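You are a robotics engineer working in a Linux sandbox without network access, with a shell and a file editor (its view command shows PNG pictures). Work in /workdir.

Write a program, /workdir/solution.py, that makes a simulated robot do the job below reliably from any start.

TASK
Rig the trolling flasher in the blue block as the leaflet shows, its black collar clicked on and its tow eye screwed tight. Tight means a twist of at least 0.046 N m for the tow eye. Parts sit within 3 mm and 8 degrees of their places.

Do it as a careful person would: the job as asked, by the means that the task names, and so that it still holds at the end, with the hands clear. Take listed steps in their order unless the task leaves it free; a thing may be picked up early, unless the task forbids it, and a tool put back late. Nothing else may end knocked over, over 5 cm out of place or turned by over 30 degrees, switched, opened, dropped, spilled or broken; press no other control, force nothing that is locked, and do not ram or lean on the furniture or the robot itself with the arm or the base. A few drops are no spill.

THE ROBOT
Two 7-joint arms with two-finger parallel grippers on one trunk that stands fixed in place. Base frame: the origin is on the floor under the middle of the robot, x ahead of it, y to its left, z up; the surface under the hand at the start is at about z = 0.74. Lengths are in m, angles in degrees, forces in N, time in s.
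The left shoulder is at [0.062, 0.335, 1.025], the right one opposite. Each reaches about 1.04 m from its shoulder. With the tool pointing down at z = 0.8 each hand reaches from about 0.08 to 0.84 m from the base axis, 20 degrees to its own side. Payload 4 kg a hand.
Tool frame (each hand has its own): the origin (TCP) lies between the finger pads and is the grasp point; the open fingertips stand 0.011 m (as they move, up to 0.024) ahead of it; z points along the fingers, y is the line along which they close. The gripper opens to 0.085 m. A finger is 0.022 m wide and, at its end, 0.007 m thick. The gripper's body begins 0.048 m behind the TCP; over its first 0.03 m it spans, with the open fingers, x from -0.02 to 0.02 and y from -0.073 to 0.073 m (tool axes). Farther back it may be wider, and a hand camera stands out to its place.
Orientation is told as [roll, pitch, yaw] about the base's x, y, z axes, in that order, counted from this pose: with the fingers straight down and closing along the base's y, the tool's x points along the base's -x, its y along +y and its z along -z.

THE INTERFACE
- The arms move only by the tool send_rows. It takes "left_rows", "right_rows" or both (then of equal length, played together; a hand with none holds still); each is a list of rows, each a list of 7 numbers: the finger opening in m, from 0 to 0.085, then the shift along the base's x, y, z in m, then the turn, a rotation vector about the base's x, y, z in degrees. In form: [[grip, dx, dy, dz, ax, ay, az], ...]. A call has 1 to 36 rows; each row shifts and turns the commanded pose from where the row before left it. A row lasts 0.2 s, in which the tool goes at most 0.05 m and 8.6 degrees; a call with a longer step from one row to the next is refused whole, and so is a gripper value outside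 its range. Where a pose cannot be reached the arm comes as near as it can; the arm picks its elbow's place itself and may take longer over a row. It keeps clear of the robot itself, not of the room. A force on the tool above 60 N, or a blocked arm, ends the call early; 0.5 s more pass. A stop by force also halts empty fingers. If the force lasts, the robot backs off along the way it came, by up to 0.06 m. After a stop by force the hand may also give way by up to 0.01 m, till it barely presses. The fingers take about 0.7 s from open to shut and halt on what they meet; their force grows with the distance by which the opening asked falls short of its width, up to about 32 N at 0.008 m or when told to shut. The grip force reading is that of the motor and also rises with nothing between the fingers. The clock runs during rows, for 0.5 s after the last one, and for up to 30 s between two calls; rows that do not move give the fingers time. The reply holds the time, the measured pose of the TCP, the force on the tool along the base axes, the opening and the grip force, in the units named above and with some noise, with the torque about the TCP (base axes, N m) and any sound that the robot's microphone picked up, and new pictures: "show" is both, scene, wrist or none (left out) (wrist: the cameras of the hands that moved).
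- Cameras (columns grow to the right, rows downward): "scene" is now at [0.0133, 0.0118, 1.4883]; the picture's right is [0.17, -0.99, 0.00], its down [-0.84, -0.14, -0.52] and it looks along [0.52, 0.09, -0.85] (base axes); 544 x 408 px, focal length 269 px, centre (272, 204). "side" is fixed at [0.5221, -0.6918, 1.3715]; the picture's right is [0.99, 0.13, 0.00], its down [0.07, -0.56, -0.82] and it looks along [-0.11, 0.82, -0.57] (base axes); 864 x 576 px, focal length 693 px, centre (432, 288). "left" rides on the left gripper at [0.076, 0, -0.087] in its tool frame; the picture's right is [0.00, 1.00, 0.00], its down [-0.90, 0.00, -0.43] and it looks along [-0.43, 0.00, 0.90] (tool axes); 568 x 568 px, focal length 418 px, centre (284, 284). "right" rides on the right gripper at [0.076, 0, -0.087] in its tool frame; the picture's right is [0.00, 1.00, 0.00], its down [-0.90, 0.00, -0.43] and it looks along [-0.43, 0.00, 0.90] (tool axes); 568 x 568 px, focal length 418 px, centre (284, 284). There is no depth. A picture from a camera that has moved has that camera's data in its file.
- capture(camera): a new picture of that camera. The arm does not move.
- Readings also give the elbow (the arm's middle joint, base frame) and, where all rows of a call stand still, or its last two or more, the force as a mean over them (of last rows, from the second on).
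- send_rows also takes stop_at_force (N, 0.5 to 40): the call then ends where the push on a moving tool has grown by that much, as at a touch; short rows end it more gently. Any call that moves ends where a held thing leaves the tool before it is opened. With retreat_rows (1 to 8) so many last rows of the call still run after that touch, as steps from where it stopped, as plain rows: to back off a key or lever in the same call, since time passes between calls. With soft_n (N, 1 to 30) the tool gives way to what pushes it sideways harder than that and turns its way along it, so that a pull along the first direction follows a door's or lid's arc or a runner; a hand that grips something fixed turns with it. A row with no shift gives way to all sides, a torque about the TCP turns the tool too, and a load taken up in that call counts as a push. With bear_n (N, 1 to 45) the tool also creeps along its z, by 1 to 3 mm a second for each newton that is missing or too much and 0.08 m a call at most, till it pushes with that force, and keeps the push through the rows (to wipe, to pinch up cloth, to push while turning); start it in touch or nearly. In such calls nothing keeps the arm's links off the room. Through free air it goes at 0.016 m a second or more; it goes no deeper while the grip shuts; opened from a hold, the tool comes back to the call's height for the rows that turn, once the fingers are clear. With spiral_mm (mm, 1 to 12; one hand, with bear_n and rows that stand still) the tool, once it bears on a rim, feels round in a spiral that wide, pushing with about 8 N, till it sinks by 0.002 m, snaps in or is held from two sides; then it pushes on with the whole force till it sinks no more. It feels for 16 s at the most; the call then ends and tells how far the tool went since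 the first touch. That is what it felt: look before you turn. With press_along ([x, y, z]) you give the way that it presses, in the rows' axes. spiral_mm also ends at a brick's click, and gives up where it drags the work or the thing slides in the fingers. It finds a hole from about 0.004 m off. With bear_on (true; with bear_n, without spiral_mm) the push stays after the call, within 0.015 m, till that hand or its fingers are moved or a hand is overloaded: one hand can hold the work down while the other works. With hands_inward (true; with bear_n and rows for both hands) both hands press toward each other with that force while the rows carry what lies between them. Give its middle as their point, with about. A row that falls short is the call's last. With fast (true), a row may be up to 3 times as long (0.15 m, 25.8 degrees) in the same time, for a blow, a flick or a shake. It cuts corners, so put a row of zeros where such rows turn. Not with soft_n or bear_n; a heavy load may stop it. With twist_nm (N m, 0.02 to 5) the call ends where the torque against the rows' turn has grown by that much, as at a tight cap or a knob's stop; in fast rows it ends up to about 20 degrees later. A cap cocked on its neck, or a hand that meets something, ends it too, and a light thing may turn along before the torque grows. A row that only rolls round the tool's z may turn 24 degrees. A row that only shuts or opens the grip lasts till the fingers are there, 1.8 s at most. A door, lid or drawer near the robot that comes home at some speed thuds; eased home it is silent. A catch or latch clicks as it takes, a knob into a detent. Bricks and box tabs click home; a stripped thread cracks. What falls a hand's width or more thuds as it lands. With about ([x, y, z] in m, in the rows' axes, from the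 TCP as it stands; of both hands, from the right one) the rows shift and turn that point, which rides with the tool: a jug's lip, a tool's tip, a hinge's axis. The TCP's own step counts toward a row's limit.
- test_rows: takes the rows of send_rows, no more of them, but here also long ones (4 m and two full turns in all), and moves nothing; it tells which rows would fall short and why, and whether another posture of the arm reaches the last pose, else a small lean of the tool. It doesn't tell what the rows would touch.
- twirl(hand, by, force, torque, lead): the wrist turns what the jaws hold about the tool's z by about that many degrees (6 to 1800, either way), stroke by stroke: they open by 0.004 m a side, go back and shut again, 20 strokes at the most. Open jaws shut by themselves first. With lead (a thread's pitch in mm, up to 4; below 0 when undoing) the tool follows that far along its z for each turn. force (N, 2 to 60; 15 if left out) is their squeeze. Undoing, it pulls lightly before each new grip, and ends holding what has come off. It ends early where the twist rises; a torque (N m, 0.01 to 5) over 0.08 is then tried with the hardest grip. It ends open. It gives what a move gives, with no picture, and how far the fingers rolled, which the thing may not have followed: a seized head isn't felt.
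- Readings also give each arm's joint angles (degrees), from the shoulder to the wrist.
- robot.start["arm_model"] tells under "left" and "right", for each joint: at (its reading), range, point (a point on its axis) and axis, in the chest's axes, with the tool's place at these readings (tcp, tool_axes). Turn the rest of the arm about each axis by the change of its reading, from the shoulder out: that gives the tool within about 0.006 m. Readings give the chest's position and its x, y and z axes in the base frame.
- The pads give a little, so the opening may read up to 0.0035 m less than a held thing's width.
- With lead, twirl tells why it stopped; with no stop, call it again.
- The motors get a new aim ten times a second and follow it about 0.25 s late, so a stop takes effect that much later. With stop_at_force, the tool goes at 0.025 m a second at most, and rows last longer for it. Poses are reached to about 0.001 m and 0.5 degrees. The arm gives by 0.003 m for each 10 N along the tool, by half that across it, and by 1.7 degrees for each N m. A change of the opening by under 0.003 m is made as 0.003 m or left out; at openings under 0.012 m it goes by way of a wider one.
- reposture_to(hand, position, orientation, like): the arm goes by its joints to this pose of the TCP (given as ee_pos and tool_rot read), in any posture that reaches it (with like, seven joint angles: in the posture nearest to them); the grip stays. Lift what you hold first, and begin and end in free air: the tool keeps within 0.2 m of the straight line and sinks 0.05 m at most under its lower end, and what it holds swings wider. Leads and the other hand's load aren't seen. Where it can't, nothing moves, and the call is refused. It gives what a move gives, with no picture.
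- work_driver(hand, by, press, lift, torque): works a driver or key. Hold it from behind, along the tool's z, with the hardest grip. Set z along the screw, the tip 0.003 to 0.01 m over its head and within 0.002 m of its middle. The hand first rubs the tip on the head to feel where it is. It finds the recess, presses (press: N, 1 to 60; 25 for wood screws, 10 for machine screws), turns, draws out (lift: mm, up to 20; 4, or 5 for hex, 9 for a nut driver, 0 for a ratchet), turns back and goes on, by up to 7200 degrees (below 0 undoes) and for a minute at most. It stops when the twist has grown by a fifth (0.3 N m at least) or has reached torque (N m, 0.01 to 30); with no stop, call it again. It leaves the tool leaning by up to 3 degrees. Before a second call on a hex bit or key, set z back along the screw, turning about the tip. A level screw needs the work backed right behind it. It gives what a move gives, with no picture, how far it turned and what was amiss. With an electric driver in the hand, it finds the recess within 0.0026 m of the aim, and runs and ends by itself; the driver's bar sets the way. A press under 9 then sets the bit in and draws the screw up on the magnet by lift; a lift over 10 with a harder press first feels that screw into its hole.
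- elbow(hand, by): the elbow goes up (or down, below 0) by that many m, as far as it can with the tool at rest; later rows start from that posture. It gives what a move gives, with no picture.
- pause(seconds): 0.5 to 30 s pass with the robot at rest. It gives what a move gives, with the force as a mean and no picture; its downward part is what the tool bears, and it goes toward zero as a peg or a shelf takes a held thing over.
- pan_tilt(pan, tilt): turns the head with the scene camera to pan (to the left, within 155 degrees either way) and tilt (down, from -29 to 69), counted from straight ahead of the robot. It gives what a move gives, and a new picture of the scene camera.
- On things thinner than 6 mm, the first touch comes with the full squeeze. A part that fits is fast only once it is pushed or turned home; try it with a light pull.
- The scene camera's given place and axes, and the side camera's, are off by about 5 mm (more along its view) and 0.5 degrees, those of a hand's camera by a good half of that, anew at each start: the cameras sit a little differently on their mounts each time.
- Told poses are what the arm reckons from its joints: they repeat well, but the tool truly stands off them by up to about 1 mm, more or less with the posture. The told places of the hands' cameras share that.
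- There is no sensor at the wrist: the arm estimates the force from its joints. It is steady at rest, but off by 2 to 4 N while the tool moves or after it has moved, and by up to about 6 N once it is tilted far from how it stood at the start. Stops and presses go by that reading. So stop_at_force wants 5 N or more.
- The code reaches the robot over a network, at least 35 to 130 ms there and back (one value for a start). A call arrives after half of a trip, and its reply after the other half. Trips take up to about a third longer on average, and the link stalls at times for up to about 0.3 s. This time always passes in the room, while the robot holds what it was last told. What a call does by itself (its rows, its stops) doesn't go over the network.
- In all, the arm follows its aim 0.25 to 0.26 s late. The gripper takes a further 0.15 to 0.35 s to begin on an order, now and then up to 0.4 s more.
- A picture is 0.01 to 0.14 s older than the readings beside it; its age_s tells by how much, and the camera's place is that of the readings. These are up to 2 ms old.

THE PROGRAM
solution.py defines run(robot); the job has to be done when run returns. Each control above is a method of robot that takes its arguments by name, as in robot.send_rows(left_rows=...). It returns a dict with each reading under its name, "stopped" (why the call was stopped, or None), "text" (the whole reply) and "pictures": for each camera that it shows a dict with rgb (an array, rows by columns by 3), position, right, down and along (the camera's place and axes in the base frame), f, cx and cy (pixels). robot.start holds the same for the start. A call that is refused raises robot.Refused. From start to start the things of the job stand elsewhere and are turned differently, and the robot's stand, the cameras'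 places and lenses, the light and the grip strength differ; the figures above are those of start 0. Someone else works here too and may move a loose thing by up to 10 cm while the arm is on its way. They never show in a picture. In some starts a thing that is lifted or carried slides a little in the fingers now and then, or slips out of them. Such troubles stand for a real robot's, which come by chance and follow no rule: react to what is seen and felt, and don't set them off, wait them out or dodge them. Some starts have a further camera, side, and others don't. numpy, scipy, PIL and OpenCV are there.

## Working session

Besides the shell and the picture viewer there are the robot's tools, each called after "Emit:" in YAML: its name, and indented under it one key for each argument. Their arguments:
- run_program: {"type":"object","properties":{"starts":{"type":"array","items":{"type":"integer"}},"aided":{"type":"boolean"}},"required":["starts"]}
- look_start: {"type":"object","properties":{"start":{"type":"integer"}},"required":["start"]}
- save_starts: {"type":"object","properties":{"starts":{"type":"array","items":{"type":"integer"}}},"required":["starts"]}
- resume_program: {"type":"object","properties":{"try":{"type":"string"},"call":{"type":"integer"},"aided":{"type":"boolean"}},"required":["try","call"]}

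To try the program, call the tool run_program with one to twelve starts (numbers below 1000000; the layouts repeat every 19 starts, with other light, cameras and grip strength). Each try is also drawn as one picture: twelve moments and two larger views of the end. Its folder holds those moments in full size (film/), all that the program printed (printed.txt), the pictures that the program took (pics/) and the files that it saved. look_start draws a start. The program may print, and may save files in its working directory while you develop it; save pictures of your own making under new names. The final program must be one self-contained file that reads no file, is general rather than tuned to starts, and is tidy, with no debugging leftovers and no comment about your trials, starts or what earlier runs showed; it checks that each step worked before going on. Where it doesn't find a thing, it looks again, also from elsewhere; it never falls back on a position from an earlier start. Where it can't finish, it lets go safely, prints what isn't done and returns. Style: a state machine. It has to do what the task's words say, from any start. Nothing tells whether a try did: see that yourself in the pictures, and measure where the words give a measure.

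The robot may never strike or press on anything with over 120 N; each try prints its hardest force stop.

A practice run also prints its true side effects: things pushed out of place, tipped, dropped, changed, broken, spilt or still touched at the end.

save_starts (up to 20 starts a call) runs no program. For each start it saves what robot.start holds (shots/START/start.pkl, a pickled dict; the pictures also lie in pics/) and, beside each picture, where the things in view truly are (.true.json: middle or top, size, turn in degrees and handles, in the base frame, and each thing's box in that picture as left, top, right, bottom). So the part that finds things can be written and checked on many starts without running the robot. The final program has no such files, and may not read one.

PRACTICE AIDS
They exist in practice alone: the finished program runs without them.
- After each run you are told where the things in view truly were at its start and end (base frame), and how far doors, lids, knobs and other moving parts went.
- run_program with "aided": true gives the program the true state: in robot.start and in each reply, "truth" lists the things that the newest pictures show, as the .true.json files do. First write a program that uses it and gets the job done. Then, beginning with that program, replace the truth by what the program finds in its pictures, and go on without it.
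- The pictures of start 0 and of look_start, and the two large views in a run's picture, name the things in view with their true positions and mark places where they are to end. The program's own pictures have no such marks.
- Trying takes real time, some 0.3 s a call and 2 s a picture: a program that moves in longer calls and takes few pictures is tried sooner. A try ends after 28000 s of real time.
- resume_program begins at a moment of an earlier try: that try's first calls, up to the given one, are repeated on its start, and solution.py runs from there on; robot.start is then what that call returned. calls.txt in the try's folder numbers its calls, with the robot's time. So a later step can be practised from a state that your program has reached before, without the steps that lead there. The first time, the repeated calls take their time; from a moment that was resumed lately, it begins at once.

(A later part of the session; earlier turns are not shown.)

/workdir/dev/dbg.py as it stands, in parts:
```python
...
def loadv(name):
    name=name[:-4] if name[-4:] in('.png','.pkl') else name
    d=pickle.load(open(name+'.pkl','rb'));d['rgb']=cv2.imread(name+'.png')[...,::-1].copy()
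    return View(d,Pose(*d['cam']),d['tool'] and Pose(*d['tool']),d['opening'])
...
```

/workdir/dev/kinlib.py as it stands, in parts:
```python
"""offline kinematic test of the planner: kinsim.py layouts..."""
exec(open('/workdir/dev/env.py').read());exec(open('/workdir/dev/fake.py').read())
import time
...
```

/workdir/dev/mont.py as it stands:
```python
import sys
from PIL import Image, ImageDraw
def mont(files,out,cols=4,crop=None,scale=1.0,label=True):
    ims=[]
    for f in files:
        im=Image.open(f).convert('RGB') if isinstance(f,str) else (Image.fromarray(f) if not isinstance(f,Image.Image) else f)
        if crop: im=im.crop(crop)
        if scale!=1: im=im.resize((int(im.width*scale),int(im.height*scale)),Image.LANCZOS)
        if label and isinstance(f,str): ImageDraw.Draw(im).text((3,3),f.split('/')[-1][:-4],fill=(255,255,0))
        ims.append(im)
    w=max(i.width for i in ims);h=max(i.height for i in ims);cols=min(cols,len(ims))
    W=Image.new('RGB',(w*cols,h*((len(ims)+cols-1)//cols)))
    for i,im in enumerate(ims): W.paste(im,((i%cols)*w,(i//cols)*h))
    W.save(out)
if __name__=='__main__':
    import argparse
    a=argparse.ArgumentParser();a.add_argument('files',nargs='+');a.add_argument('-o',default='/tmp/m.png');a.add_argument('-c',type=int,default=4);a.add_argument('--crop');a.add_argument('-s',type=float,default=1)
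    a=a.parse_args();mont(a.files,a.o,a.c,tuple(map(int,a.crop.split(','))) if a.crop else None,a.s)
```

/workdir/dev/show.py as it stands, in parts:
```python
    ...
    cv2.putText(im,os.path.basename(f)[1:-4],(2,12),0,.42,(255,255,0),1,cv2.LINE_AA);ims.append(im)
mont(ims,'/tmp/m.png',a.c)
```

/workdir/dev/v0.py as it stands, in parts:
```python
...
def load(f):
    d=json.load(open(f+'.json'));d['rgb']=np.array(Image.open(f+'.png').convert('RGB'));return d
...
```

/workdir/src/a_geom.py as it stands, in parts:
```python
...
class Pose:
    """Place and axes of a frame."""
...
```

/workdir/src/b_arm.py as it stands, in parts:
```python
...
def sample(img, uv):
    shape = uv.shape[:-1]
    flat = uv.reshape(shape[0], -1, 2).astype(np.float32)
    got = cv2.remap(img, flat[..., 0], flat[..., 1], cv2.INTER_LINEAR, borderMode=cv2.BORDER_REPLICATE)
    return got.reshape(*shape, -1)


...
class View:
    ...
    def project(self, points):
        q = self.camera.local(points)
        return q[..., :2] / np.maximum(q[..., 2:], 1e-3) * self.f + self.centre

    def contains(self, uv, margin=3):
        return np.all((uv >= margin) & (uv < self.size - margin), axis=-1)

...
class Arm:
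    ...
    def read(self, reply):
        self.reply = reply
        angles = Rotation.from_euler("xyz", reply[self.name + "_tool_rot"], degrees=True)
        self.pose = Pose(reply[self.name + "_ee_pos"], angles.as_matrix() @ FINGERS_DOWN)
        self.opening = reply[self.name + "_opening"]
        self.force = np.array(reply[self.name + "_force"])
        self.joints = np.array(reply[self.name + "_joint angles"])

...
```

Emit:
run_program:
  starts: [0,1,2,3,4,5,6,7,8,9,10,11]
  aided: true

```text
start 0: the program ran to its end; ended at 41 s after 17 calls; force stops 0; side effects: none; picture: runs/017_start0/film.png
truly, at the start (base frame, m): keel weight middle [0.462, 0.298, 0.766], turned -41.0 degrees; green rig bead middle [0.575, 0.446, 0.746], turned -15.0 degrees; star bush middle [0.433, 0.359, 0.767], turned -77.0 degrees; disc star middle [0.54, 0.35, 0.779], turned -90.0 degrees; red rig bead middle [0.397, 0.446, 0.746], turned -178.0 degrees; leaf carrier middle [0.536, 0.213, 0.775], turned -64.0 degrees; core tube middle [0.575, -0.065, 0.783], turned -90.0 degrees; rotor leaf middle [0.561, -0.125, 0.804], turned 0.0 degrees; rotor leaf middle [0.561, -0.17, 0.804], turned 0.0 degrees; rotor leaf middle [0.561, -0.215, 0.804], turned 0.0 degrees; rotor leaf middle [0.561, -0.26, 0.804], turned 0.0 degrees; leaf hood middle [0.34, 0.059, 0.767], turned -125.0 degrees; red rig bead middle [0.416, -0.028, 0.763], turned 78.0 degrees; nose cone middle [0.39, -0.16, 0.766], turned -90.0 degrees; green rig bead middle [0.619, -0.07, 0.763], turned 88.0 degrees; flasher shaft middle [0.45, 0.074, 0.772], turned 0.0 degrees
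truly, at the end (base frame, m): keel weight middle [0.462, 0.298, 0.766], turned -41.0 degrees; star bush middle [0.433, 0.359, 0.767], turned -77.0 degrees; disc star middle [0.54, 0.35, 0.779], turned -90.0 degrees; red rig bead middle [0.397, 0.446, 0.746], turned -178.0 degrees; leaf carrier middle [0.536, 0.213, 0.775], turned -64.0 degrees; core tube middle [0.575, -0.065, 0.783], turned -90.0 degrees; rotor leaf middle [0.561, -0.125, 0.804], turned 0.0 degrees; rotor leaf middle [0.561, -0.17, 0.804], turned 0.0 degrees; rotor leaf middle [0.561, -0.215, 0.804], turned 0.0 degrees; rotor leaf middle [0.561, -0.26, 0.804], turned 0.0 degrees; leaf hood middle [0.34, 0.059, 0.767], turned -125.0 degrees; red rig bead middle [0.416, -0.028, 0.763], turned 78.0 degrees; nose cone middle [0.39, -0.16, 0.766], turned -90.0 degrees; green rig bead middle [0.619, -0.07, 0.763], turned 88.0 degrees; flasher shaft middle [0.45, 0.074, 0.772], turned 0.0 degrees; star collar middle [0.361, 0.366, 0.762], turned -118.0 degrees
t 41.2 7

start 1: the program ran to its end; ended at 39 s after 16 calls; force stops 0; side effects: none; picture: runs/017_start1/film.png
truly, at the start (base frame, m): keel weight middle [0.464, 0.27, 0.766], turned 75.0 degrees; green rig bead middle [0.551, 0.4, 0.745], turned 19.0 degrees; star bush middle [0.391, 0.238, 0.767], turned 97.0 degrees; disc star middle [0.54, 0.3, 0.779], turned -90.0 degrees; red rig bead middle [0.358, 0.023, 0.763], turned 0.0 degrees; leaf carrier middle [0.563, 0.12, 0.775], turned -177.0 degrees; core tube middle [0.575, -0.115, 0.783], turned -90.0 degrees; rotor leaf middle [0.561, -0.175, 0.804], turned 0.0 degrees; rotor leaf middle [0.561, -0.22, 0.804], turned 0.0 degrees; rotor leaf middle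 [0.561, -0.265, 0.804], turned 0.0 degrees; rotor leaf middle [0.561, -0.31, 0.804], turned 0.0 degrees; leaf hood middle [0.423, -0.33, 0.767], turned -134.0 degrees; red rig bead middle [0.648, -0.238, 0.745], turned -165.0 degrees; nose cone middle [0.39, -0.21, 0.766], turned -90.0 degrees; green rig bead middle [0.406, -0.022, 0.763], turned -86.0 degrees; flasher shaft middle [0.45, 0.024, 0.772], turned 0.0 degrees
truly, at the end (base frame, m): keel weight middle [0.464, 0.27, 0.766], turned 75.0 degrees; green rig bead middle [0.551, 0.4, 0.745], turned 19.0 degrees; star bush middle [0.391, 0.238, 0.767], turned 97.0 degrees; disc star middle [0.54, 0.3, 0.779], turned -90.0 degrees; red rig bead middle [0.358, 0.023, 0.763], turned 0.0 degrees; leaf carrier middle [0.563, 0.12, 0.775], turned -177.0 degrees; core tube middle [0.575, -0.115, 0.783], turned -90.0 degrees; rotor leaf middle [0.561, -0.175, 0.804], turned 0.0 degrees; rotor leaf middle [0.561, -0.22, 0.804], turned 0.0 degrees; rotor leaf middle [0.561, -0.265, 0.804], turned 0.0 degrees; rotor leaf middle [0.561, -0.31, 0.804], turned 0.0 degrees; leaf hood middle [0.423, -0.33, 0.767], turned -134.0 degrees; red rig bead middle [0.648, -0.238, 0.745], turned -165.0 degrees; nose cone middle [0.39, -0.21, 0.766], turned -90.0 degrees; green rig bead middle [0.406, -0.022, 0.763], turned -86.0 degrees; flasher shaft middle [0.45, 0.024, 0.772], turned 0.0 degrees
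t 38.8 7

start 2: the program ran to its end; ended at 37 s after 16 calls; force stops 0; side effects: none; picture: runs/017_start2/film.png
truly, at the start (base frame, m): keel weight middle [0.449, 0.114, 0.766], turned 41.0 degrees; green rig bead middle [0.531, 0.05, 0.763], turned -44.0 degrees; star bush middle [0.337, -0.052, 0.767], turned -133.0 degrees; disc star middle [0.54, 0.25, 0.779], turned -90.0 degrees; red rig bead middle [0.322, 0.111, 0.745], turned -58.0 degrees; leaf carrier middle [0.395, 0.32, 0.775], turned -103.0 degrees; core tube middle [0.575, -0.165, 0.783], turned -90.0 degrees; rotor leaf middle [0.561, -0.225, 0.804], turned 0.0 degrees; rotor leaf middle [0.561, -0.27, 0.804], turned 0.0 degrees; rotor leaf middle [0.561, -0.315, 0.804], turned 0.0 degrees; rotor leaf middle [0.561, -0.36, 0.804], turned 0.0 degrees; leaf hood middle [0.376, -0.328, 0.767], turned 177.0 degrees; red rig bead middle [0.418, -0.03, 0.763], turned -165.0 degrees; nose cone middle [0.39, -0.26, 0.766], turned -90.0 degrees; green rig bead middle [0.406, -0.135, 0.763], turned 108.0 degrees; flasher shaft middle [0.45, -0.026, 0.772], turned 0.0 degrees
truly, at the end (base frame, m): keel weight middle [0.449, 0.114, 0.766], turned 41.0 degrees; green rig bead middle [0.531, 0.05, 0.763], turned -44.0 degrees; star bush middle [0.337, -0.052, 0.767], turned -133.0 degrees; disc star middle [0.54, 0.25, 0.779], turned -90.0 degrees; red rig bead middle [0.322, 0.111, 0.745], turned -58.0 degrees; leaf carrier middle [0.395, 0.32, 0.775], turned -103.0 degrees; core tube middle [0.575, -0.165, 0.783], turned -90.0 degrees; rotor leaf middle [0.561, -0.225, 0.804], turned 0.0 degrees; rotor leaf middle [0.561, -0.27, 0.804], turned 0.0 degrees; rotor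 leaf middle [0.561, -0.315, 0.804], turned 0.0 degrees; rotor leaf middle [0.561, -0.36, 0.804], turned 0.0 degrees; leaf hood middle [0.376, -0.328, 0.767], turned 177.0 degrees; red rig bead middle [0.418, -0.03, 0.763], turned -165.0 degrees; nose cone middle [0.39, -0.26, 0.766], turned -90.0 degrees; green rig bead middle [0.406, -0.135, 0.763], turned 108.0 degrees; flasher shaft middle [0.45, -0.026, 0.772], turned 0.0 degrees
t 37.3 7

start 3: the program ran to its end; ended at 39 s after 16 calls; force stops 0; side effects: none; picture: runs/017_start3/film.png
truly, at the start (base frame, m): keel weight middle [0.368, 0.255, 0.766], turned -40.0 degrees; green rig bead middle [0.46, 0.118, 0.763], turned 136.0 degrees; star bush middle [0.382, 0.058, 0.767], turned 158.0 degrees; disc star middle [0.54, 0.2, 0.779], turned -90.0 degrees; red rig bead middle [0.351, 0.22, 0.763], turned 151.0 degrees; leaf carrier middle [0.315, -0.085, 0.769], turned -12.0 degrees; core tube middle [0.575, -0.215, 0.783], turned -90.0 degrees; rotor leaf middle [0.561, -0.275, 0.804], turned 0.0 degrees; rotor leaf middle [0.561, -0.32, 0.804], turned 0.0 degrees; rotor leaf middle [0.561, -0.365, 0.804], turned 0.0 degrees; rotor leaf middle [0.561, -0.41, 0.804], turned 0.0 degrees; leaf hood middle [0.354, -0.441, 0.767], turned 40.0 degrees; red rig bead middle [0.459, -0.227, 0.763], turned 17.0 degrees; nose cone middle [0.39, -0.31, 0.766], turned -90.0 degrees; green rig bead middle [0.646, -0.203, 0.745], turned 43.0 degrees; flasher shaft middle [0.45, -0.076, 0.772], turned 0.0 degrees
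truly, at the end (base frame, m): keel weight middle [0.368, 0.255, 0.766], turned -40.0 degrees; green rig bead middle [0.46, 0.118, 0.763], turned 136.0 degrees; star bush middle [0.382, 0.058, 0.767], turned 158.0 degrees; disc star middle [0.54, 0.2, 0.779], turned -90.0 degrees; red rig bead middle [0.351, 0.22, 0.763], turned 151.0 degrees; leaf carrier middle [0.315, -0.085, 0.769], turned -12.0 degrees; core tube middle [0.575, -0.215, 0.783], turned -90.0 degrees; rotor leaf middle [0.561, -0.275, 0.804], turned 0.0 degrees; rotor leaf middle [0.561, -0.32, 0.804], turned 0.0 degrees; rotor leaf middle [0.561, -0.365, 0.804], turned 0.0 degrees; rotor leaf middle [0.561, -0.41, 0.804], turned 0.0 degrees; leaf hood middle [0.354, -0.441, 0.767], turned 40.0 degrees; red rig bead middle [0.459, -0.227, 0.763], turned 17.0 degrees; nose cone middle [0.39, -0.31, 0.766], turned -90.0 degrees; green rig bead middle [0.646, -0.203, 0.745], turned 43.0 degrees; flasher shaft middle [0.45, -0.076, 0.772], turned 0.0 degrees
t 38.5 7

start 4: the program ran to its end; ended at 50 s after 16 calls; force stops 0; side effects: none; picture: runs/017_start4/film.png
truly, at the start (base frame, m): keel weight middle [0.264, 0.26, 0.766], turned 13.0 degrees; green rig bead middle [0.304, 0.158, 0.763], turned -151.0 degrees; star bush middle [0.244, 0.011, 0.767], turned 142.0 degrees; disc star middle [0.44, 0.2, 0.779], turned -90.0 degrees; red rig bead middle [0.228, -0.149, 0.745], turned -116.0 degrees; leaf carrier middle [0.471, 0.019, 0.775], turned -159.0 degrees; core tube middle [0.475, -0.215, 0.783], turned -90.0 degrees; rotor leaf middle [0.461, -0.275, 0.804], turned 0.0 degrees; rotor leaf middle [0.461, -0.32, 0.804], turned 0.0 degrees; rotor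 leaf middle [0.461, -0.365, 0.804], turned 0.0 degrees; rotor leaf middle [0.461, -0.41, 0.804], turned 0.0 degrees; leaf hood middle [0.349, -0.392, 0.767], turned 46.0 degrees; red rig bead middle [0.265, -0.106, 0.763], turned -90.0 degrees; nose cone middle [0.29, -0.31, 0.766], turned -90.0 degrees; green rig bead middle [0.508, -0.158, 0.763], turned 57.0 degrees; flasher shaft middle [0.35, -0.076, 0.772], turned 0.0 degrees
truly, at the end (base frame, m): keel weight middle [0.264, 0.26, 0.766], turned 13.0 degrees; green rig bead middle [0.304, 0.158, 0.763], turned -151.0 degrees; star bush middle [0.244, 0.011, 0.767], turned 142.0 degrees; disc star middle [0.44, 0.2, 0.779], turned -90.0 degrees; red rig bead middle [0.228, -0.149, 0.745], turned -116.0 degrees; leaf carrier middle [0.471, 0.019, 0.775], turned -159.0 degrees; core tube middle [0.475, -0.215, 0.783], turned -90.0 degrees; rotor leaf middle [0.461, -0.275, 0.804], turned 0.0 degrees; rotor leaf middle [0.461, -0.32, 0.804], turned 0.0 degrees; rotor leaf middle [0.461, -0.365, 0.804], turned 0.0 degrees; rotor leaf middle [0.461, -0.41, 0.804], turned 0.0 degrees; leaf hood middle [0.349, -0.392, 0.767], turned 46.0 degrees; red rig bead middle [0.265, -0.106, 0.763], turned -90.0 degrees; nose cone middle [0.29, -0.31, 0.766], turned -90.0 degrees; green rig bead middle [0.508, -0.158, 0.763], turned 57.0 degrees; flasher shaft middle [0.35, -0.076, 0.772], turned 0.0 degrees
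t 49.9 7

start 5: the program ran to its end; ended at 45 s after 17 calls; force stops 0; side effects: none; picture: runs/017_start5/film.png
truly, at the start (base frame, m): keel weight middle [0.357, 0.166, 0.766], turned 32.0 degrees; green rig bead middle [0.29, 0.337, 0.763], turned 68.0 degrees; star bush middle [0.396, 0.415, 0.767], turned -178.0 degrees; disc star middle [0.49, 0.35, 0.779], turned -90.0 degrees; red rig bead middle [0.289, -0.028, 0.763], turned -124.0 degrees; leaf carrier middle [0.553, 0.188, 0.775], turned -16.0 degrees; core tube middle [0.525, -0.065, 0.783], turned -90.0 degrees; rotor leaf middle [0.511, -0.125, 0.804], turned 0.0 degrees; rotor leaf middle [0.511, -0.17, 0.804], turned 0.0 degrees; rotor leaf middle [0.511, -0.215, 0.804], turned 0.0 degrees; rotor leaf middle [0.511, -0.26, 0.804], turned 0.0 degrees; leaf hood middle [0.311, -0.226, 0.767], turned -122.0 degrees; red rig bead middle [0.472, -0.175, 0.763], turned 83.0 degrees; nose cone middle [0.34, -0.16, 0.766], turned -90.0 degrees; green rig bead middle [0.542, -0.023, 0.763], turned 5.0 degrees; flasher shaft middle [0.4, 0.074, 0.772], turned 0.0 degrees
truly, at the end (base frame, m): keel weight middle [0.357, 0.166, 0.766], turned 32.0 degrees; green rig bead middle [0.29, 0.337, 0.763], turned 68.0 degrees; star bush middle [0.396, 0.415, 0.767], turned -178.0 degrees; disc star middle [0.49, 0.35, 0.779], turned -90.0 degrees; red rig bead middle [0.289, -0.028, 0.763], turned -124.0 degrees; leaf carrier middle [0.553, 0.188, 0.775], turned -16.0 degrees; core tube middle [0.525, -0.065, 0.783], turned -90.0 degrees; rotor leaf middle [0.511, -0.125, 0.804], turned 0.0 degrees; rotor leaf middle [0.511, -0.17, 0.804], turned 0.0 degrees; rotor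 leaf middle [0.511, -0.215, 0.804], turned 0.0 degrees; rotor leaf middle [0.511, -0.26, 0.804], turned 0.0 degrees; leaf hood middle [0.311, -0.226, 0.767], turned -122.0 degrees; red rig bead middle [0.472, -0.175, 0.763], turned 83.0 degrees; nose cone middle [0.34, -0.16, 0.766], turned -90.0 degrees; green rig bead middle [0.542, -0.023, 0.763], turned 5.0 degrees; flasher shaft middle [0.4, 0.074, 0.772], turned 0.0 degrees
t 45.3 7

start 6: the program ran to its end; ended at 54 s after 16 calls; force stops 0; side effects: none; picture: runs/017_start6/film.png
truly, at the start (base frame, m): keel weight middle [0.447, 0.09, 0.766], turned 5.0 degrees; green rig bead middle [0.305, 0.14, 0.763], turned -51.0 degrees; star bush middle [0.352, 0.157, 0.767], turned 86.0 degrees; disc star middle [0.49, 0.25, 0.779], turned -90.0 degrees; red rig bead middle [0.289, 0.004, 0.763], turned -118.0 degrees; leaf carrier middle [0.546, 0.124, 0.775], turned -80.0 degrees; core tube middle [0.525, -0.165, 0.783], turned -90.0 degrees; rotor leaf middle [0.511, -0.225, 0.804], turned 0.0 degrees; rotor leaf middle [0.511, -0.27, 0.804], turned 0.0 degrees; rotor leaf middle [0.511, -0.315, 0.804], turned 0.0 degrees; rotor leaf middle [0.511, -0.36, 0.804], turned 0.0 degrees; leaf hood middle [0.275, -0.277, 0.763], turned 1.0 degrees; red rig bead middle [0.437, -0.136, 0.763], turned -171.0 degrees; nose cone middle [0.34, -0.26, 0.766], turned -90.0 degrees; green rig bead middle [0.495, 0.032, 0.763], turned -90.0 degrees; flasher shaft middle [0.4, -0.026, 0.772], turned 0.0 degrees
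truly, at the end (base frame, m): keel weight middle [0.447, 0.09, 0.766], turned 5.0 degrees; green rig bead middle [0.305, 0.14, 0.763], turned -51.0 degrees; star bush middle [0.352, 0.157, 0.767], turned 86.0 degrees; disc star middle [0.49, 0.25, 0.779], turned -90.0 degrees; red rig bead middle [0.289, 0.004, 0.763], turned -118.0 degrees; leaf carrier middle [0.546, 0.124, 0.775], turned -80.0 degrees; core tube middle [0.525, -0.165, 0.783], turned -90.0 degrees; rotor leaf middle [0.511, -0.225, 0.804], turned 0.0 degrees; rotor leaf middle [0.511, -0.27, 0.804], turned 0.0 degrees; rotor leaf middle [0.511, -0.315, 0.804], turned 0.0 degrees; rotor leaf middle [0.511, -0.36, 0.804], turned 0.0 degrees; leaf hood middle [0.275, -0.277, 0.763], turned 1.0 degrees; red rig bead middle [0.437, -0.136, 0.763], turned -171.0 degrees; nose cone middle [0.34, -0.26, 0.766], turned -90.0 degrees; green rig bead middle [0.495, 0.032, 0.763], turned -90.0 degrees; flasher shaft middle [0.4, -0.026, 0.772], turned 0.0 degrees
t 53.6 7

start 7: the program ran to its end; ended at 57 s after 17 calls; force stops 0; side effects: none; picture: runs/017_start7/film.png
truly, at the start (base frame, m): keel weight middle [0.311, 0.343, 0.766], turned 65.0 degrees; green rig bead middle [0.238, -0.089, 0.763], turned -26.0 degrees; star bush middle [0.21, 0.188, 0.75], turned 142.0 degrees; disc star middle [0.44, 0.3, 0.779], turned -90.0 degrees; red rig bead middle [0.343, 0.35, 0.763], turned -161.0 degrees; leaf carrier middle [0.493, 0.162, 0.775], turned -56.0 degrees; core tube middle [0.475, -0.115, 0.783], turned -90.0 degrees; rotor leaf middle [0.461, -0.175, 0.804], turned 0.0 degrees; rotor leaf middle [0.461, -0.22, 0.804], turned 0.0 degrees; rotor leaf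 middle [0.461, -0.265, 0.804], turned 0.0 degrees; rotor leaf middle [0.461, -0.31, 0.804], turned 0.0 degrees; leaf hood middle [0.275, -0.271, 0.767], turned 15.0 degrees; red rig bead middle [0.489, -0.048, 0.763], turned -167.0 degrees; nose cone middle [0.29, -0.21, 0.766], turned -90.0 degrees; green rig bead middle [0.399, -0.078, 0.763], turned 81.0 degrees; flasher shaft middle [0.35, 0.024, 0.772], turned 0.0 degrees
truly, at the end (base frame, m): keel weight middle [0.311, 0.343, 0.766], turned 65.0 degrees; green rig bead middle [0.238, -0.089, 0.763], turned -26.0 degrees; star bush middle [0.21, 0.188, 0.75], turned 142.0 degrees; disc star middle [0.44, 0.3, 0.779], turned -90.0 degrees; red rig bead middle [0.343, 0.35, 0.763], turned -161.0 degrees; leaf carrier middle [0.493, 0.162, 0.775], turned -56.0 degrees; core tube middle [0.475, -0.115, 0.783], turned -90.0 degrees; rotor leaf middle [0.461, -0.175, 0.804], turned 0.0 degrees; rotor leaf middle [0.461, -0.22, 0.804], turned 0.0 degrees; rotor leaf middle [0.461, -0.265, 0.804], turned 0.0 degrees; rotor leaf middle [0.461, -0.31, 0.804], turned 0.0 degrees; leaf hood middle [0.275, -0.271, 0.767], turned 15.0 degrees; red rig bead middle [0.489, -0.048, 0.763], turned -167.0 degrees; nose cone middle [0.29, -0.21, 0.766], turned -90.0 degrees; green rig bead middle [0.399, -0.078, 0.763], turned 81.0 degrees; flasher shaft middle [0.35, 0.024, 0.772], turned 0.0 degrees
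t 56.8 7

start 8: the program ran to its end; ended at 50 s after 16 calls; force stops 0; side effects: none; picture: runs/017_start8/film.png
truly, at the start (base frame, m): keel weight middle [0.356, 0.228, 0.766], turned 151.0 degrees; green rig bead middle [0.495, 0.001, 0.763], turned 25.0 degrees; star bush middle [0.283, 0.054, 0.767], turned 145.0 degrees; disc star middle [0.44, 0.2, 0.779], turned -90.0 degrees; red rig bead middle [0.257, -0.14, 0.763], turned 46.0 degrees; leaf carrier middle [0.455, 0.065, 0.775], turned -90.0 degrees; core tube middle [0.475, -0.215, 0.783], turned -90.0 degrees; rotor leaf middle [0.461, -0.275, 0.804], turned 0.0 degrees; rotor leaf middle [0.461, -0.32, 0.804], turned 0.0 degrees; rotor leaf middle [0.461, -0.365, 0.804], turned 0.0 degrees; rotor leaf middle [0.461, -0.41, 0.804], turned 0.0 degrees; leaf hood middle [0.287, -0.434, 0.767], turned -166.0 degrees; red rig bead middle [0.41, -0.356, 0.763], turned -23.0 degrees; nose cone middle [0.29, -0.31, 0.766], turned -90.0 degrees; green rig bead middle [0.531, -0.224, 0.763], turned 67.0 degrees; flasher shaft middle [0.35, -0.076, 0.772], turned 0.0 degrees
truly, at the end (base frame, m): keel weight middle [0.356, 0.228, 0.766], turned 151.0 degrees; green rig bead middle [0.495, 0.001, 0.763], turned 25.0 degrees; star bush middle [0.283, 0.054, 0.767], turned 145.0 degrees; disc star middle [0.44, 0.2, 0.779], turned -90.0 degrees; red rig bead middle [0.257, -0.14, 0.763], turned 46.0 degrees; leaf carrier middle [0.455, 0.065, 0.775], turned -90.0 degrees; core tube middle [0.475, -0.215, 0.783], turned -90.0 degrees; rotor leaf middle [0.461, -0.275, 0.804], turned 0.0 degrees; rotor leaf middle [0.461, -0.32, 0.804], turned 0.0 degrees; rotor leaf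 middle [0.461, -0.365, 0.804], turned 0.0 degrees; rotor leaf middle [0.461, -0.41, 0.804], turned 0.0 degrees; leaf hood middle [0.287, -0.434, 0.767], turned -166.0 degrees; red rig bead middle [0.41, -0.356, 0.763], turned -23.0 degrees; nose cone middle [0.29, -0.31, 0.766], turned -90.0 degrees; green rig bead middle [0.531, -0.224, 0.763], turned 67.0 degrees; flasher shaft middle [0.35, -0.076, 0.772], turned 0.0 degrees
t 50.3 7

start 9: the program ran to its end; ended at 38 s after 16 calls; force stops 0; side effects: none; picture: runs/017_start9/film.png
truly, at the start (base frame, m): keel weight middle [0.4, -0.181, 0.766], turned 133.0 degrees; green rig bead middle [0.443, 0.121, 0.763], turned 105.0 degrees; star bush middle [0.432, 0.325, 0.767], turned -100.0 degrees; disc star middle [0.59, 0.25, 0.779], turned -90.0 degrees; red rig bead middle [0.495, 0.156, 0.763], turned 49.0 degrees; leaf carrier middle [0.583, 0.13, 0.775], turned -109.0 degrees; core tube middle [0.625, -0.165, 0.783], turned -90.0 degrees; rotor leaf middle [0.611, -0.225, 0.804], turned 0.0 degrees; rotor leaf middle [0.611, -0.27, 0.804], turned 0.0 degrees; rotor leaf middle [0.611, -0.315, 0.804], turned 0.0 degrees; rotor leaf middle [0.611, -0.36, 0.804], turned 0.0 degrees; leaf hood middle [0.522, -0.332, 0.767], turned -133.0 degrees; red rig bead middle [0.697, -0.216, 0.745], turned -178.0 degrees; nose cone middle [0.44, -0.26, 0.765], turned -90.0 degrees; green rig bead middle [0.647, -0.318, 0.763], turned -73.0 degrees; flasher shaft middle [0.5, -0.026, 0.772], turned 0.0 degrees
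truly, at the end (base frame, m): keel weight middle [0.4, -0.181, 0.766], turned 133.0 degrees; green rig bead middle [0.443, 0.121, 0.763], turned 105.0 degrees; star bush middle [0.432, 0.325, 0.767], turned -100.0 degrees; disc star middle [0.59, 0.25, 0.779], turned -90.0 degrees; red rig bead middle [0.495, 0.156, 0.763], turned 49.0 degrees; leaf carrier middle [0.583, 0.13, 0.775], turned -109.0 degrees; core tube middle [0.625, -0.165, 0.783], turned -90.0 degrees; rotor leaf middle [0.611, -0.225, 0.804], turned 0.0 degrees; rotor leaf middle [0.611, -0.27, 0.804], turned 0.0 degrees; rotor leaf middle [0.611, -0.315, 0.804], turned 0.0 degrees; rotor leaf middle [0.611, -0.36, 0.804], turned 0.0 degrees; leaf hood middle [0.522, -0.332, 0.767], turned -133.0 degrees; red rig bead middle [0.697, -0.216, 0.745], turned -178.0 degrees; nose cone middle [0.44, -0.26, 0.765], turned -90.0 degrees; green rig bead middle [0.647, -0.318, 0.763], turned -73.0 degrees; flasher shaft middle [0.5, -0.026, 0.772], turned 0.0 degrees
t 38.3 7

start 10: the program ran to its end; ended at 37 s after 17 calls; force stops 0; side effects: none; picture: runs/017_start10/film.png
truly, at the start (base frame, m): keel weight middle [0.38, 0.381, 0.766], turned -37.0 degrees; green rig bead middle [0.514, 0.17, 0.763], turned -171.0 degrees; star bush middle [0.552, 0.419, 0.767], turned 96.0 degrees; disc star middle [0.54, 0.35, 0.779], turned -90.0 degrees; red rig bead middle [0.42, 0.215, 0.763], turned -175.0 degrees; leaf carrier middle [0.598, 0.176, 0.775], turned -120.0 degrees; core tube middle [0.575, -0.065, 0.783], turned -90.0 degrees; rotor leaf middle [0.561, -0.125, 0.804], turned 0.0 degrees; rotor leaf middle [0.561, -0.17, 0.804], turned 0.0 degrees;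 rotor leaf middle [0.561, -0.215, 0.804], turned 0.0 degrees; rotor leaf middle [0.561, -0.26, 0.804], turned 0.0 degrees; leaf hood middle [0.481, -0.262, 0.767], turned 57.0 degrees; red rig bead middle [0.475, -0.142, 0.763], turned 171.0 degrees; nose cone middle [0.39, -0.16, 0.766], turned -90.0 degrees; green rig bead middle [0.371, 0.109, 0.763], turned 71.0 degrees; flasher shaft middle [0.45, 0.074, 0.772], turned 0.0 degrees
truly, at the end (base frame, m): keel weight middle [0.38, 0.381, 0.766], turned -37.0 degrees; green rig bead middle [0.514, 0.17, 0.763], turned -171.0 degrees; star bush middle [0.552, 0.419, 0.767], turned 96.0 degrees; disc star middle [0.54, 0.35, 0.779], turned -90.0 degrees; red rig bead middle [0.42, 0.215, 0.763], turned -175.0 degrees; leaf carrier middle [0.598, 0.176, 0.775], turned -120.0 degrees; core tube middle [0.575, -0.065, 0.783], turned -90.0 degrees; rotor leaf middle [0.561, -0.125, 0.804], turned 0.0 degrees; rotor leaf middle [0.561, -0.17, 0.804], turned 0.0 degrees; rotor leaf middle [0.561, -0.215, 0.804], turned 0.0 degrees; rotor leaf middle [0.561, -0.26, 0.804], turned 0.0 degrees; leaf hood middle [0.481, -0.262, 0.767], turned 57.0 degrees; red rig bead middle [0.475, -0.142, 0.763], turned 171.0 degrees; nose cone middle [0.39, -0.16, 0.766], turned -90.0 degrees; green rig bead middle [0.371, 0.109, 0.763], turned 71.0 degrees; flasher shaft middle [0.45, 0.074, 0.772], turned 0.0 degrees
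t 37.3 7

start 11: the program ran to its end; ended at 40 s after 16 calls; force stops 0; side effects: none; picture: runs/017_start11/film.png
truly, at the start (base frame, m): keel weight middle [0.472, 0.139, 0.766], turned -98.0 degrees; green rig bead middle [0.435, 0.232, 0.763], turned -30.0 degrees; star bush middle [0.472, 0.072, 0.767], turned 102.0 degrees; disc star middle [0.54, 0.2, 0.779], turned -90.0 degrees; red rig bead middle [0.341, 0.012, 0.763], turned -132.0 degrees; leaf carrier middle [0.317, -0.078, 0.768], turned -48.0 degrees; core tube middle [0.575, -0.215, 0.783], turned -90.0 degrees; rotor leaf middle [0.561, -0.275, 0.804], turned 0.0 degrees; rotor leaf middle [0.561, -0.32, 0.804], turned 0.0 degrees; rotor leaf middle [0.561, -0.365, 0.804], turned 0.0 degrees; rotor leaf middle [0.561, -0.41, 0.804], turned 0.0 degrees; leaf hood middle [0.469, -0.372, 0.767], turned -37.0 degrees; red rig bead middle [0.539, -0.211, 0.763], turned 55.0 degrees; nose cone middle [0.39, -0.31, 0.766], turned -90.0 degrees; green rig bead middle [0.455, -0.291, 0.763], turned -14.0 degrees; flasher shaft middle [0.45, -0.076, 0.772], turned 0.0 degrees
truly, at the end (base frame, m): keel weight middle [0.472, 0.139, 0.766], turned -98.0 degrees; green rig bead middle [0.435, 0.232, 0.763], turned -30.0 degrees; star bush middle [0.472, 0.072, 0.767], turned 102.0 degrees; disc star middle [0.54, 0.2, 0.779], turned -90.0 degrees; red rig bead middle [0.341, 0.012, 0.763], turned -132.0 degrees; leaf carrier middle [0.317, -0.078, 0.768], turned -48.0 degrees; core tube middle [0.575, -0.215, 0.783], turned -90.0 degrees; rotor leaf middle [0.561, -0.275, 0.804], turned 0.0 degrees; rotor leaf middle [0.561, -0.32, 0.804], turned 0.0 degrees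; rotor leaf middle [0.561, -0.365, 0.804], turned 0.0 degrees; rotor leaf middle [0.561, -0.41, 0.804], turned 0.0 degrees; leaf hood middle [0.469, -0.372, 0.767], turned -37.0 degrees; red rig bead middle [0.539, -0.211, 0.763], turned 55.0 degrees; nose cone middle [0.39, -0.31, 0.766], turned -90.0 degrees; green rig bead middle [0.455, -0.291, 0.763], turned -14.0 degrees; flasher shaft middle [0.45, -0.076, 0.772], turned 0.0 degrees
t 39.6 7
```

Emit:
run_program:
  starts: [12,13,14,15,16,17,18]
  aided: true

```text
start 12: the program ran to its end; ended at 46 s after 16 calls; force stops 0; side effects: none; picture: runs/018_start12/film.png
truly, at the start (base frame, m): keel weight middle [0.566, 0.413, 0.766], turned 47.0 degrees; green rig bead middle [0.408, 0.301, 0.763], turned 24.0 degrees; star bush middle [0.306, 0.334, 0.767], turned -34.0 degrees; disc star middle [0.49, 0.35, 0.779], turned -90.0 degrees; red rig bead middle [0.511, 0.435, 0.763], turned -141.0 degrees; leaf carrier middle [0.331, 0.427, 0.775], turned 113.0 degrees; core tube middle [0.525, -0.065, 0.783], turned -90.0 degrees; rotor leaf middle [0.511, -0.125, 0.804], turned 0.0 degrees; rotor leaf middle [0.511, -0.17, 0.804], turned 0.0 degrees; rotor leaf middle [0.511, -0.215, 0.804], turned 0.0 degrees; rotor leaf middle [0.511, -0.26, 0.804], turned 0.0 degrees; leaf hood middle [0.424, -0.276, 0.767], turned 106.0 degrees; red rig bead middle [0.558, 0.057, 0.763], turned 2.0 degrees; nose cone middle [0.34, -0.16, 0.766], turned -90.0 degrees; green rig bead middle [0.407, -0.135, 0.763], turned -104.0 degrees; flasher shaft middle [0.4, 0.074, 0.772], turned 0.0 degrees
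truly, at the end (base frame, m): keel weight middle [0.566, 0.413, 0.766], turned 47.0 degrees; green rig bead middle [0.408, 0.301, 0.763], turned 24.0 degrees; star bush middle [0.306, 0.334, 0.767], turned -34.0 degrees; disc star middle [0.49, 0.35, 0.779], turned -90.0 degrees; leaf carrier middle [0.331, 0.427, 0.775], turned 113.0 degrees; core tube middle [0.525, -0.065, 0.783], turned -90.0 degrees; rotor leaf middle [0.511, -0.125, 0.804], turned 0.0 degrees; rotor leaf middle [0.511, -0.17, 0.804], turned 0.0 degrees; rotor leaf middle [0.511, -0.215, 0.804], turned 0.0 degrees; rotor leaf middle [0.511, -0.26, 0.804], turned 0.0 degrees; leaf hood middle [0.424, -0.276, 0.767], turned 106.0 degrees; red rig bead middle [0.558, 0.057, 0.763], turned 2.0 degrees; nose cone middle [0.34, -0.16, 0.766], turned -90.0 degrees; green rig bead middle [0.407, -0.135, 0.763], turned -104.0 degrees; flasher shaft middle [0.4, 0.074, 0.772], turned 0.0 degrees; star collar middle [0.294, 0.195, 0.762], turned 169.0 degrees
t 45.8 7

start 13: the program ran to its end; ended at 54 s after 16 calls; force stops 0; side effects: none; picture: runs/018_start13/film.png
truly, at the start (base frame, m): keel weight middle [0.241, -0.06, 0.766], turned 90.0 degrees; green rig bead middle [0.354, 0.208, 0.763], turned -58.0 degrees; star bush middle [0.317, 0.305, 0.767], turned -23.0 degrees; disc star middle [0.44, 0.25, 0.779], turned -90.0 degrees; red rig bead middle [0.279, 0.257, 0.763], turned -71.0 degrees; leaf carrier middle [0.424, 0.107, 0.775], turned -170.0 degrees; core tube middle [0.475, -0.165, 0.783], turned -90.0 degrees; rotor leaf middle [0.461, -0.225, 0.804], turned 0.0 degrees; rotor leaf middle [0.461, -0.27, 0.804], turned 0.0 degrees; rotor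 leaf middle [0.461, -0.315, 0.804], turned 0.0 degrees; rotor leaf middle [0.461, -0.36, 0.804], turned 0.0 degrees; leaf hood middle [0.378, -0.38, 0.767], turned 101.0 degrees; red rig bead middle [0.522, -0.12, 0.763], turned -64.0 degrees; nose cone middle [0.29, -0.26, 0.765], turned -90.0 degrees; green rig bead middle [0.503, -0.076, 0.763], turned 164.0 degrees; flasher shaft middle [0.35, -0.026, 0.772], turned 0.0 degrees
truly, at the end (base frame, m): keel weight middle [0.241, -0.06, 0.766], turned 90.0 degrees; green rig bead middle [0.354, 0.208, 0.763], turned -58.0 degrees; star bush middle [0.317, 0.305, 0.767], turned -23.0 degrees; disc star middle [0.44, 0.25, 0.779], turned -90.0 degrees; red rig bead middle [0.279, 0.257, 0.763], turned -71.0 degrees; leaf carrier middle [0.424, 0.107, 0.775], turned -170.0 degrees; core tube middle [0.475, -0.165, 0.783], turned -90.0 degrees; rotor leaf middle [0.461, -0.225, 0.804], turned 0.0 degrees; rotor leaf middle [0.461, -0.27, 0.804], turned 0.0 degrees; rotor leaf middle [0.461, -0.315, 0.804], turned 0.0 degrees; rotor leaf middle [0.461, -0.36, 0.804], turned 0.0 degrees; leaf hood middle [0.378, -0.38, 0.767], turned 101.0 degrees; red rig bead middle [0.522, -0.12, 0.763], turned -64.0 degrees; nose cone middle [0.29, -0.26, 0.765], turned -90.0 degrees; green rig bead middle [0.503, -0.076, 0.763], turned 164.0 degrees; flasher shaft middle [0.35, -0.026, 0.772], turned 0.0 degrees
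t 53.5 7

start 14: the program ran to its end; ended at 50 s after 16 calls; force stops 0; side effects: none; picture: runs/018_start14/film.png
truly, at the start (base frame, m): keel weight middle [0.253, -0.231, 0.766], turned 121.0 degrees; green rig bead middle [0.383, -0.007, 0.763], turned 78.0 degrees; star bush middle [0.317, 0.333, 0.75], turned -68.0 degrees; disc star middle [0.44, 0.2, 0.779], turned -90.0 degrees; red rig bead middle [0.371, 0.218, 0.763], turned 6.0 degrees; leaf carrier middle [0.488, 0.071, 0.775], turned 38.0 degrees; core tube middle [0.475, -0.215, 0.783], turned -90.0 degrees; rotor leaf middle [0.461, -0.275, 0.804], turned 0.0 degrees; rotor leaf middle [0.461, -0.32, 0.804], turned 0.0 degrees; rotor leaf middle [0.461, -0.365, 0.804], turned 0.0 degrees; rotor leaf middle [0.461, -0.41, 0.804], turned 0.0 degrees; leaf hood middle [0.251, -0.392, 0.767], turned -112.0 degrees; red rig bead middle [0.499, -0.024, 0.763], turned 148.0 degrees; nose cone middle [0.29, -0.31, 0.765], turned -90.0 degrees; green rig bead middle [0.288, -0.031, 0.763], turned 137.0 degrees; flasher shaft middle [0.35, -0.076, 0.772], turned 0.0 degrees
truly, at the end (base frame, m): keel weight middle [0.253, -0.231, 0.766], turned 121.0 degrees; green rig bead middle [0.383, -0.007, 0.763], turned 78.0 degrees; star bush middle [0.317, 0.333, 0.75], turned -68.0 degrees; disc star middle [0.44, 0.2, 0.779], turned -90.0 degrees; red rig bead middle [0.371, 0.218, 0.763], turned 6.0 degrees; leaf carrier middle [0.488, 0.071, 0.775], turned 38.0 degrees; core tube middle [0.475, -0.215, 0.783], turned -90.0 degrees; rotor leaf middle [0.461, -0.275, 0.804], turned 0.0 degrees; rotor leaf middle [0.461, -0.32, 0.804], turned 0.0 degrees; rotor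 leaf middle [0.461, -0.365, 0.804], turned 0.0 degrees; rotor leaf middle [0.461, -0.41, 0.804], turned 0.0 degrees; leaf hood middle [0.251, -0.392, 0.767], turned -112.0 degrees; red rig bead middle [0.499, -0.024, 0.763], turned 148.0 degrees; nose cone middle [0.29, -0.31, 0.765], turned -90.0 degrees; green rig bead middle [0.288, -0.031, 0.763], turned 137.0 degrees; flasher shaft middle [0.35, -0.076, 0.772], turned 0.0 degrees
t 50.0 7

start 15: the program ran to its end; ended at 39 s after 16 calls; force stops 0; side effects: none; picture: runs/018_start15/film.png
truly, at the start (base frame, m): keel weight middle [0.416, 0.287, 0.766], turned -103.0 degrees; green rig bead middle [0.39, 0.156, 0.763], turned 115.0 degrees; star bush middle [0.49, 0.182, 0.767], turned 59.0 degrees; disc star middle [0.59, 0.2, 0.779], turned -90.0 degrees; red rig bead middle [0.499, 0.073, 0.763], turned 25.0 degrees; leaf carrier middle [0.591, 0.023, 0.775], turned -177.0 degrees; core tube middle [0.625, -0.215, 0.783], turned -90.0 degrees; rotor leaf middle [0.611, -0.275, 0.804], turned 0.0 degrees; rotor leaf middle [0.611, -0.32, 0.804], turned 0.0 degrees; rotor leaf middle [0.611, -0.365, 0.804], turned 0.0 degrees; rotor leaf middle [0.611, -0.41, 0.804], turned 0.0 degrees; leaf hood middle [0.405, -0.151, 0.767], turned 51.0 degrees; red rig bead middle [0.513, -0.311, 0.763], turned 116.0 degrees; nose cone middle [0.44, -0.31, 0.766], turned -90.0 degrees; green rig bead middle [0.663, -0.173, 0.763], turned -137.0 degrees; flasher shaft middle [0.5, -0.076, 0.772], turned 0.0 degrees
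truly, at the end (base frame, m): keel weight middle [0.416, 0.287, 0.766], turned -103.0 degrees; green rig bead middle [0.39, 0.156, 0.763], turned 115.0 degrees; star bush middle [0.49, 0.182, 0.767], turned 59.0 degrees; disc star middle [0.59, 0.2, 0.779], turned -90.0 degrees; red rig bead middle [0.499, 0.073, 0.763], turned 25.0 degrees; leaf carrier middle [0.591, 0.023, 0.775], turned -177.0 degrees; core tube middle [0.625, -0.215, 0.783], turned -90.0 degrees; rotor leaf middle [0.611, -0.275, 0.804], turned 0.0 degrees; rotor leaf middle [0.611, -0.32, 0.804], turned 0.0 degrees; rotor leaf middle [0.611, -0.365, 0.804], turned 0.0 degrees; rotor leaf middle [0.611, -0.41, 0.804], turned 0.0 degrees; leaf hood middle [0.405, -0.151, 0.767], turned 51.0 degrees; red rig bead middle [0.513, -0.311, 0.763], turned 116.0 degrees; nose cone middle [0.44, -0.31, 0.766], turned -90.0 degrees; green rig bead middle [0.663, -0.173, 0.763], turned -137.0 degrees; flasher shaft middle [0.5, -0.076, 0.772], turned 0.0 degrees
t 39.3 7

start 16: the program ran to its end; ended at 54 s after 16 calls; force stops 0; side effects: none; picture: runs/018_start16/film.png
truly, at the start (base frame, m): keel weight middle [0.249, -0.055, 0.766], turned -79.0 degrees; green rig bead middle [0.228, 0.305, 0.745], turned 165.0 degrees; star bush middle [0.319, 0.203, 0.767], turned 94.0 degrees; disc star middle [0.44, 0.25, 0.779], turned -90.0 degrees; red rig bead middle [0.336, 0.32, 0.763], turned -47.0 degrees; leaf carrier middle [0.455, 0.115, 0.775], turned -90.0 degrees; core tube middle [0.475, -0.165, 0.783], turned -90.0 degrees; rotor leaf middle [0.461, -0.225, 0.804], turned 0.0 degrees; rotor leaf middle [0.461, -0.27, 0.804], turned 0.0 degrees; rotor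 leaf middle [0.461, -0.315, 0.804], turned 0.0 degrees; rotor leaf middle [0.461, -0.36, 0.804], turned 0.0 degrees; leaf hood middle [0.229, -0.181, 0.765], turned -178.0 degrees; red rig bead middle [0.296, -0.04, 0.763], turned 15.0 degrees; nose cone middle [0.29, -0.26, 0.765], turned -90.0 degrees; green rig bead middle [0.417, -0.267, 0.763], turned -54.0 degrees; flasher shaft middle [0.35, -0.026, 0.772], turned 0.0 degrees
truly, at the end (base frame, m): keel weight middle [0.249, -0.055, 0.766], turned -79.0 degrees; green rig bead middle [0.228, 0.305, 0.745], turned 165.0 degrees; star bush middle [0.319, 0.203, 0.767], turned 94.0 degrees; disc star middle [0.44, 0.25, 0.779], turned -90.0 degrees; red rig bead middle [0.336, 0.32, 0.763], turned -47.0 degrees; leaf carrier middle [0.455, 0.115, 0.775], turned -90.0 degrees; core tube middle [0.475, -0.165, 0.783], turned -90.0 degrees; rotor leaf middle [0.461, -0.225, 0.804], turned 0.0 degrees; rotor leaf middle [0.461, -0.27, 0.804], turned 0.0 degrees; rotor leaf middle [0.461, -0.315, 0.804], turned 0.0 degrees; rotor leaf middle [0.461, -0.36, 0.804], turned 0.0 degrees; leaf hood middle [0.229, -0.181, 0.765], turned -178.0 degrees; red rig bead middle [0.296, -0.04, 0.763], turned 15.0 degrees; nose cone middle [0.29, -0.26, 0.765], turned -90.0 degrees; green rig bead middle [0.417, -0.267, 0.763], turned -54.0 degrees; flasher shaft middle [0.35, -0.026, 0.772], turned 0.0 degrees
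t 53.8 7

start 17: the program ran to its end; ended at 39 s after 16 calls; force stops 0; side effects: none; picture: runs/018_start17/film.png
truly, at the start (base frame, m): keel weight middle [0.291, 0.105, 0.766], turned 102.0 degrees; green rig bead middle [0.31, 0.16, 0.763], turned -54.0 degrees; star bush middle [0.29, 0.016, 0.767], turned 121.0 degrees; disc star middle [0.49, 0.3, 0.779], turned -90.0 degrees; red rig bead middle [0.399, 0.346, 0.763], turned 119.0 degrees; leaf carrier middle [0.289, 0.23, 0.775], turned 89.0 degrees; core tube middle [0.525, -0.115, 0.783], turned -90.0 degrees; rotor leaf middle [0.511, -0.175, 0.804], turned 0.0 degrees; rotor leaf middle [0.511, -0.22, 0.804], turned 0.0 degrees; rotor leaf middle [0.511, -0.265, 0.804], turned 0.0 degrees; rotor leaf middle [0.511, -0.31, 0.804], turned 0.0 degrees; leaf hood middle [0.336, -0.326, 0.767], turned -80.0 degrees; red rig bead middle [0.557, -0.221, 0.763], turned 8.0 degrees; nose cone middle [0.34, -0.21, 0.765], turned -90.0 degrees; green rig bead middle [0.562, 0.005, 0.763], turned -148.0 degrees; flasher shaft middle [0.4, 0.024, 0.772], turned 0.0 degrees
truly, at the end (base frame, m): keel weight middle [0.291, 0.105, 0.766], turned 102.0 degrees; green rig bead middle [0.31, 0.16, 0.763], turned -54.0 degrees; star bush middle [0.29, 0.016, 0.767], turned 121.0 degrees; disc star middle [0.49, 0.3, 0.779], turned -90.0 degrees; red rig bead middle [0.399, 0.346, 0.763], turned 119.0 degrees; leaf carrier middle [0.289, 0.23, 0.775], turned 89.0 degrees; core tube middle [0.525, -0.115, 0.783], turned -90.0 degrees; rotor leaf middle [0.511, -0.175, 0.804], turned 0.0 degrees; rotor leaf middle [0.511, -0.22, 0.804], turned 0.0 degrees; rotor leaf middle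 [0.511, -0.265, 0.804], turned 0.0 degrees; rotor leaf middle [0.511, -0.31, 0.804], turned 0.0 degrees; leaf hood middle [0.336, -0.326, 0.767], turned -80.0 degrees; red rig bead middle [0.557, -0.221, 0.763], turned 8.0 degrees; nose cone middle [0.34, -0.21, 0.765], turned -90.0 degrees; green rig bead middle [0.562, 0.005, 0.763], turned -148.0 degrees; flasher shaft middle [0.4, 0.024, 0.772], turned 0.0 degrees
t 39.1 7

start 18: the program ran to its end; ended at 49 s after 17 calls; force stops 0; side effects: none; picture: runs/018_start18/film.png
truly, at the start (base frame, m): keel weight middle [0.317, 0.431, 0.766], turned -28.0 degrees; green rig bead middle [0.294, 0.319, 0.763], turned 123.0 degrees; star bush middle [0.348, 0.219, 0.767], turned 19.0 degrees; disc star middle [0.49, 0.35, 0.779], turned -90.0 degrees; red rig bead middle [0.388, 0.353, 0.763], turned -158.0 degrees; leaf carrier middle [0.542, 0.227, 0.775], turned -117.0 degrees; core tube middle [0.525, -0.065, 0.783], turned -90.0 degrees; rotor leaf middle [0.511, -0.125, 0.804], turned 0.0 degrees; rotor leaf middle [0.511, -0.17, 0.804], turned 0.0 degrees; rotor leaf middle [0.511, -0.215, 0.804], turned 0.0 degrees; rotor leaf middle [0.511, -0.26, 0.804], turned 0.0 degrees; leaf hood middle [0.312, -0.271, 0.767], turned 89.0 degrees; red rig bead middle [0.412, -0.063, 0.763], turned -78.0 degrees; nose cone middle [0.34, -0.16, 0.766], turned -90.0 degrees; green rig bead middle [0.471, -0.092, 0.763], turned -45.0 degrees; flasher shaft middle [0.4, 0.074, 0.772], turned 0.0 degrees
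truly, at the end (base frame, m): keel weight middle [0.317, 0.431, 0.766], turned -28.0 degrees; green rig bead middle [0.294, 0.319, 0.763], turned 123.0 degrees; star bush middle [0.348, 0.219, 0.767], turned 19.0 degrees; disc star middle [0.49, 0.35, 0.779], turned -90.0 degrees; red rig bead middle [0.388, 0.353, 0.763], turned -158.0 degrees; leaf carrier middle [0.542, 0.227, 0.775], turned -117.0 degrees; core tube middle [0.525, -0.065, 0.783], turned -90.0 degrees; rotor leaf middle [0.511, -0.125, 0.804], turned 0.0 degrees; rotor leaf middle [0.511, -0.17, 0.804], turned 0.0 degrees; rotor leaf middle [0.511, -0.215, 0.804], turned 0.0 degrees; rotor leaf middle [0.511, -0.26, 0.804], turned 0.0 degrees; leaf hood middle [0.312, -0.271, 0.767], turned 89.0 degrees; red rig bead middle [0.412, -0.063, 0.763], turned -78.0 degrees; nose cone middle [0.34, -0.16, 0.766], turned -90.0 degrees; green rig bead middle [0.471, -0.092, 0.763], turned -45.0 degrees; flasher shaft middle [0.4, 0.074, 0.772], turned 0.0 degrees
t 49.3 7
```

```bash
cd /workdir && cat >> dev/env.py <<'E'
def survey_data(N):
    d=glob.glob('/workdir/runs/01[78]_start%d'%N)[0];p,R,T,names=pickle.load(open(d+'/survey.pkl','rb'))
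    return Pose(p,R),[loadv(d+'/s%d'%i) for i in range(len(names))],names,T,loadv(d+'/scene')
E
cat > /tmp/t.py <<'E'
exec(open('/workdir/dev/env.py').read())
ims=[]
for N in range(19):
    B,V,names,T,sc=survey_data(N)
    x,y=np.mgrid[0.24:-0.22:-0.002,0.46:-0.46:-0.002]
    P=B(np.dstack([x,y,0*x+0.005]));best=np.full(x.shape,9.);im=np.zeros(x.shape+(3,),np.uint8)
    for v in V:
        uv=v.project(P);ok=v.contains(uv)&(sample(v.covered,uv)[...,0]==0);d=np.where(ok,abs(P[...,1]-v.camera.p[1]),9)
        m=d<best;im[m]=sample(v.rgb,uv)[m];best=np.minimum(best,d)
    cv2.putText(im,str(N),(2,14),0,.5,(255,255,0),1);ims.append(im)
mont(ims,'/tmp/m.png',4)
E
python3 /tmp/t.py
```

```text
(no output)
```

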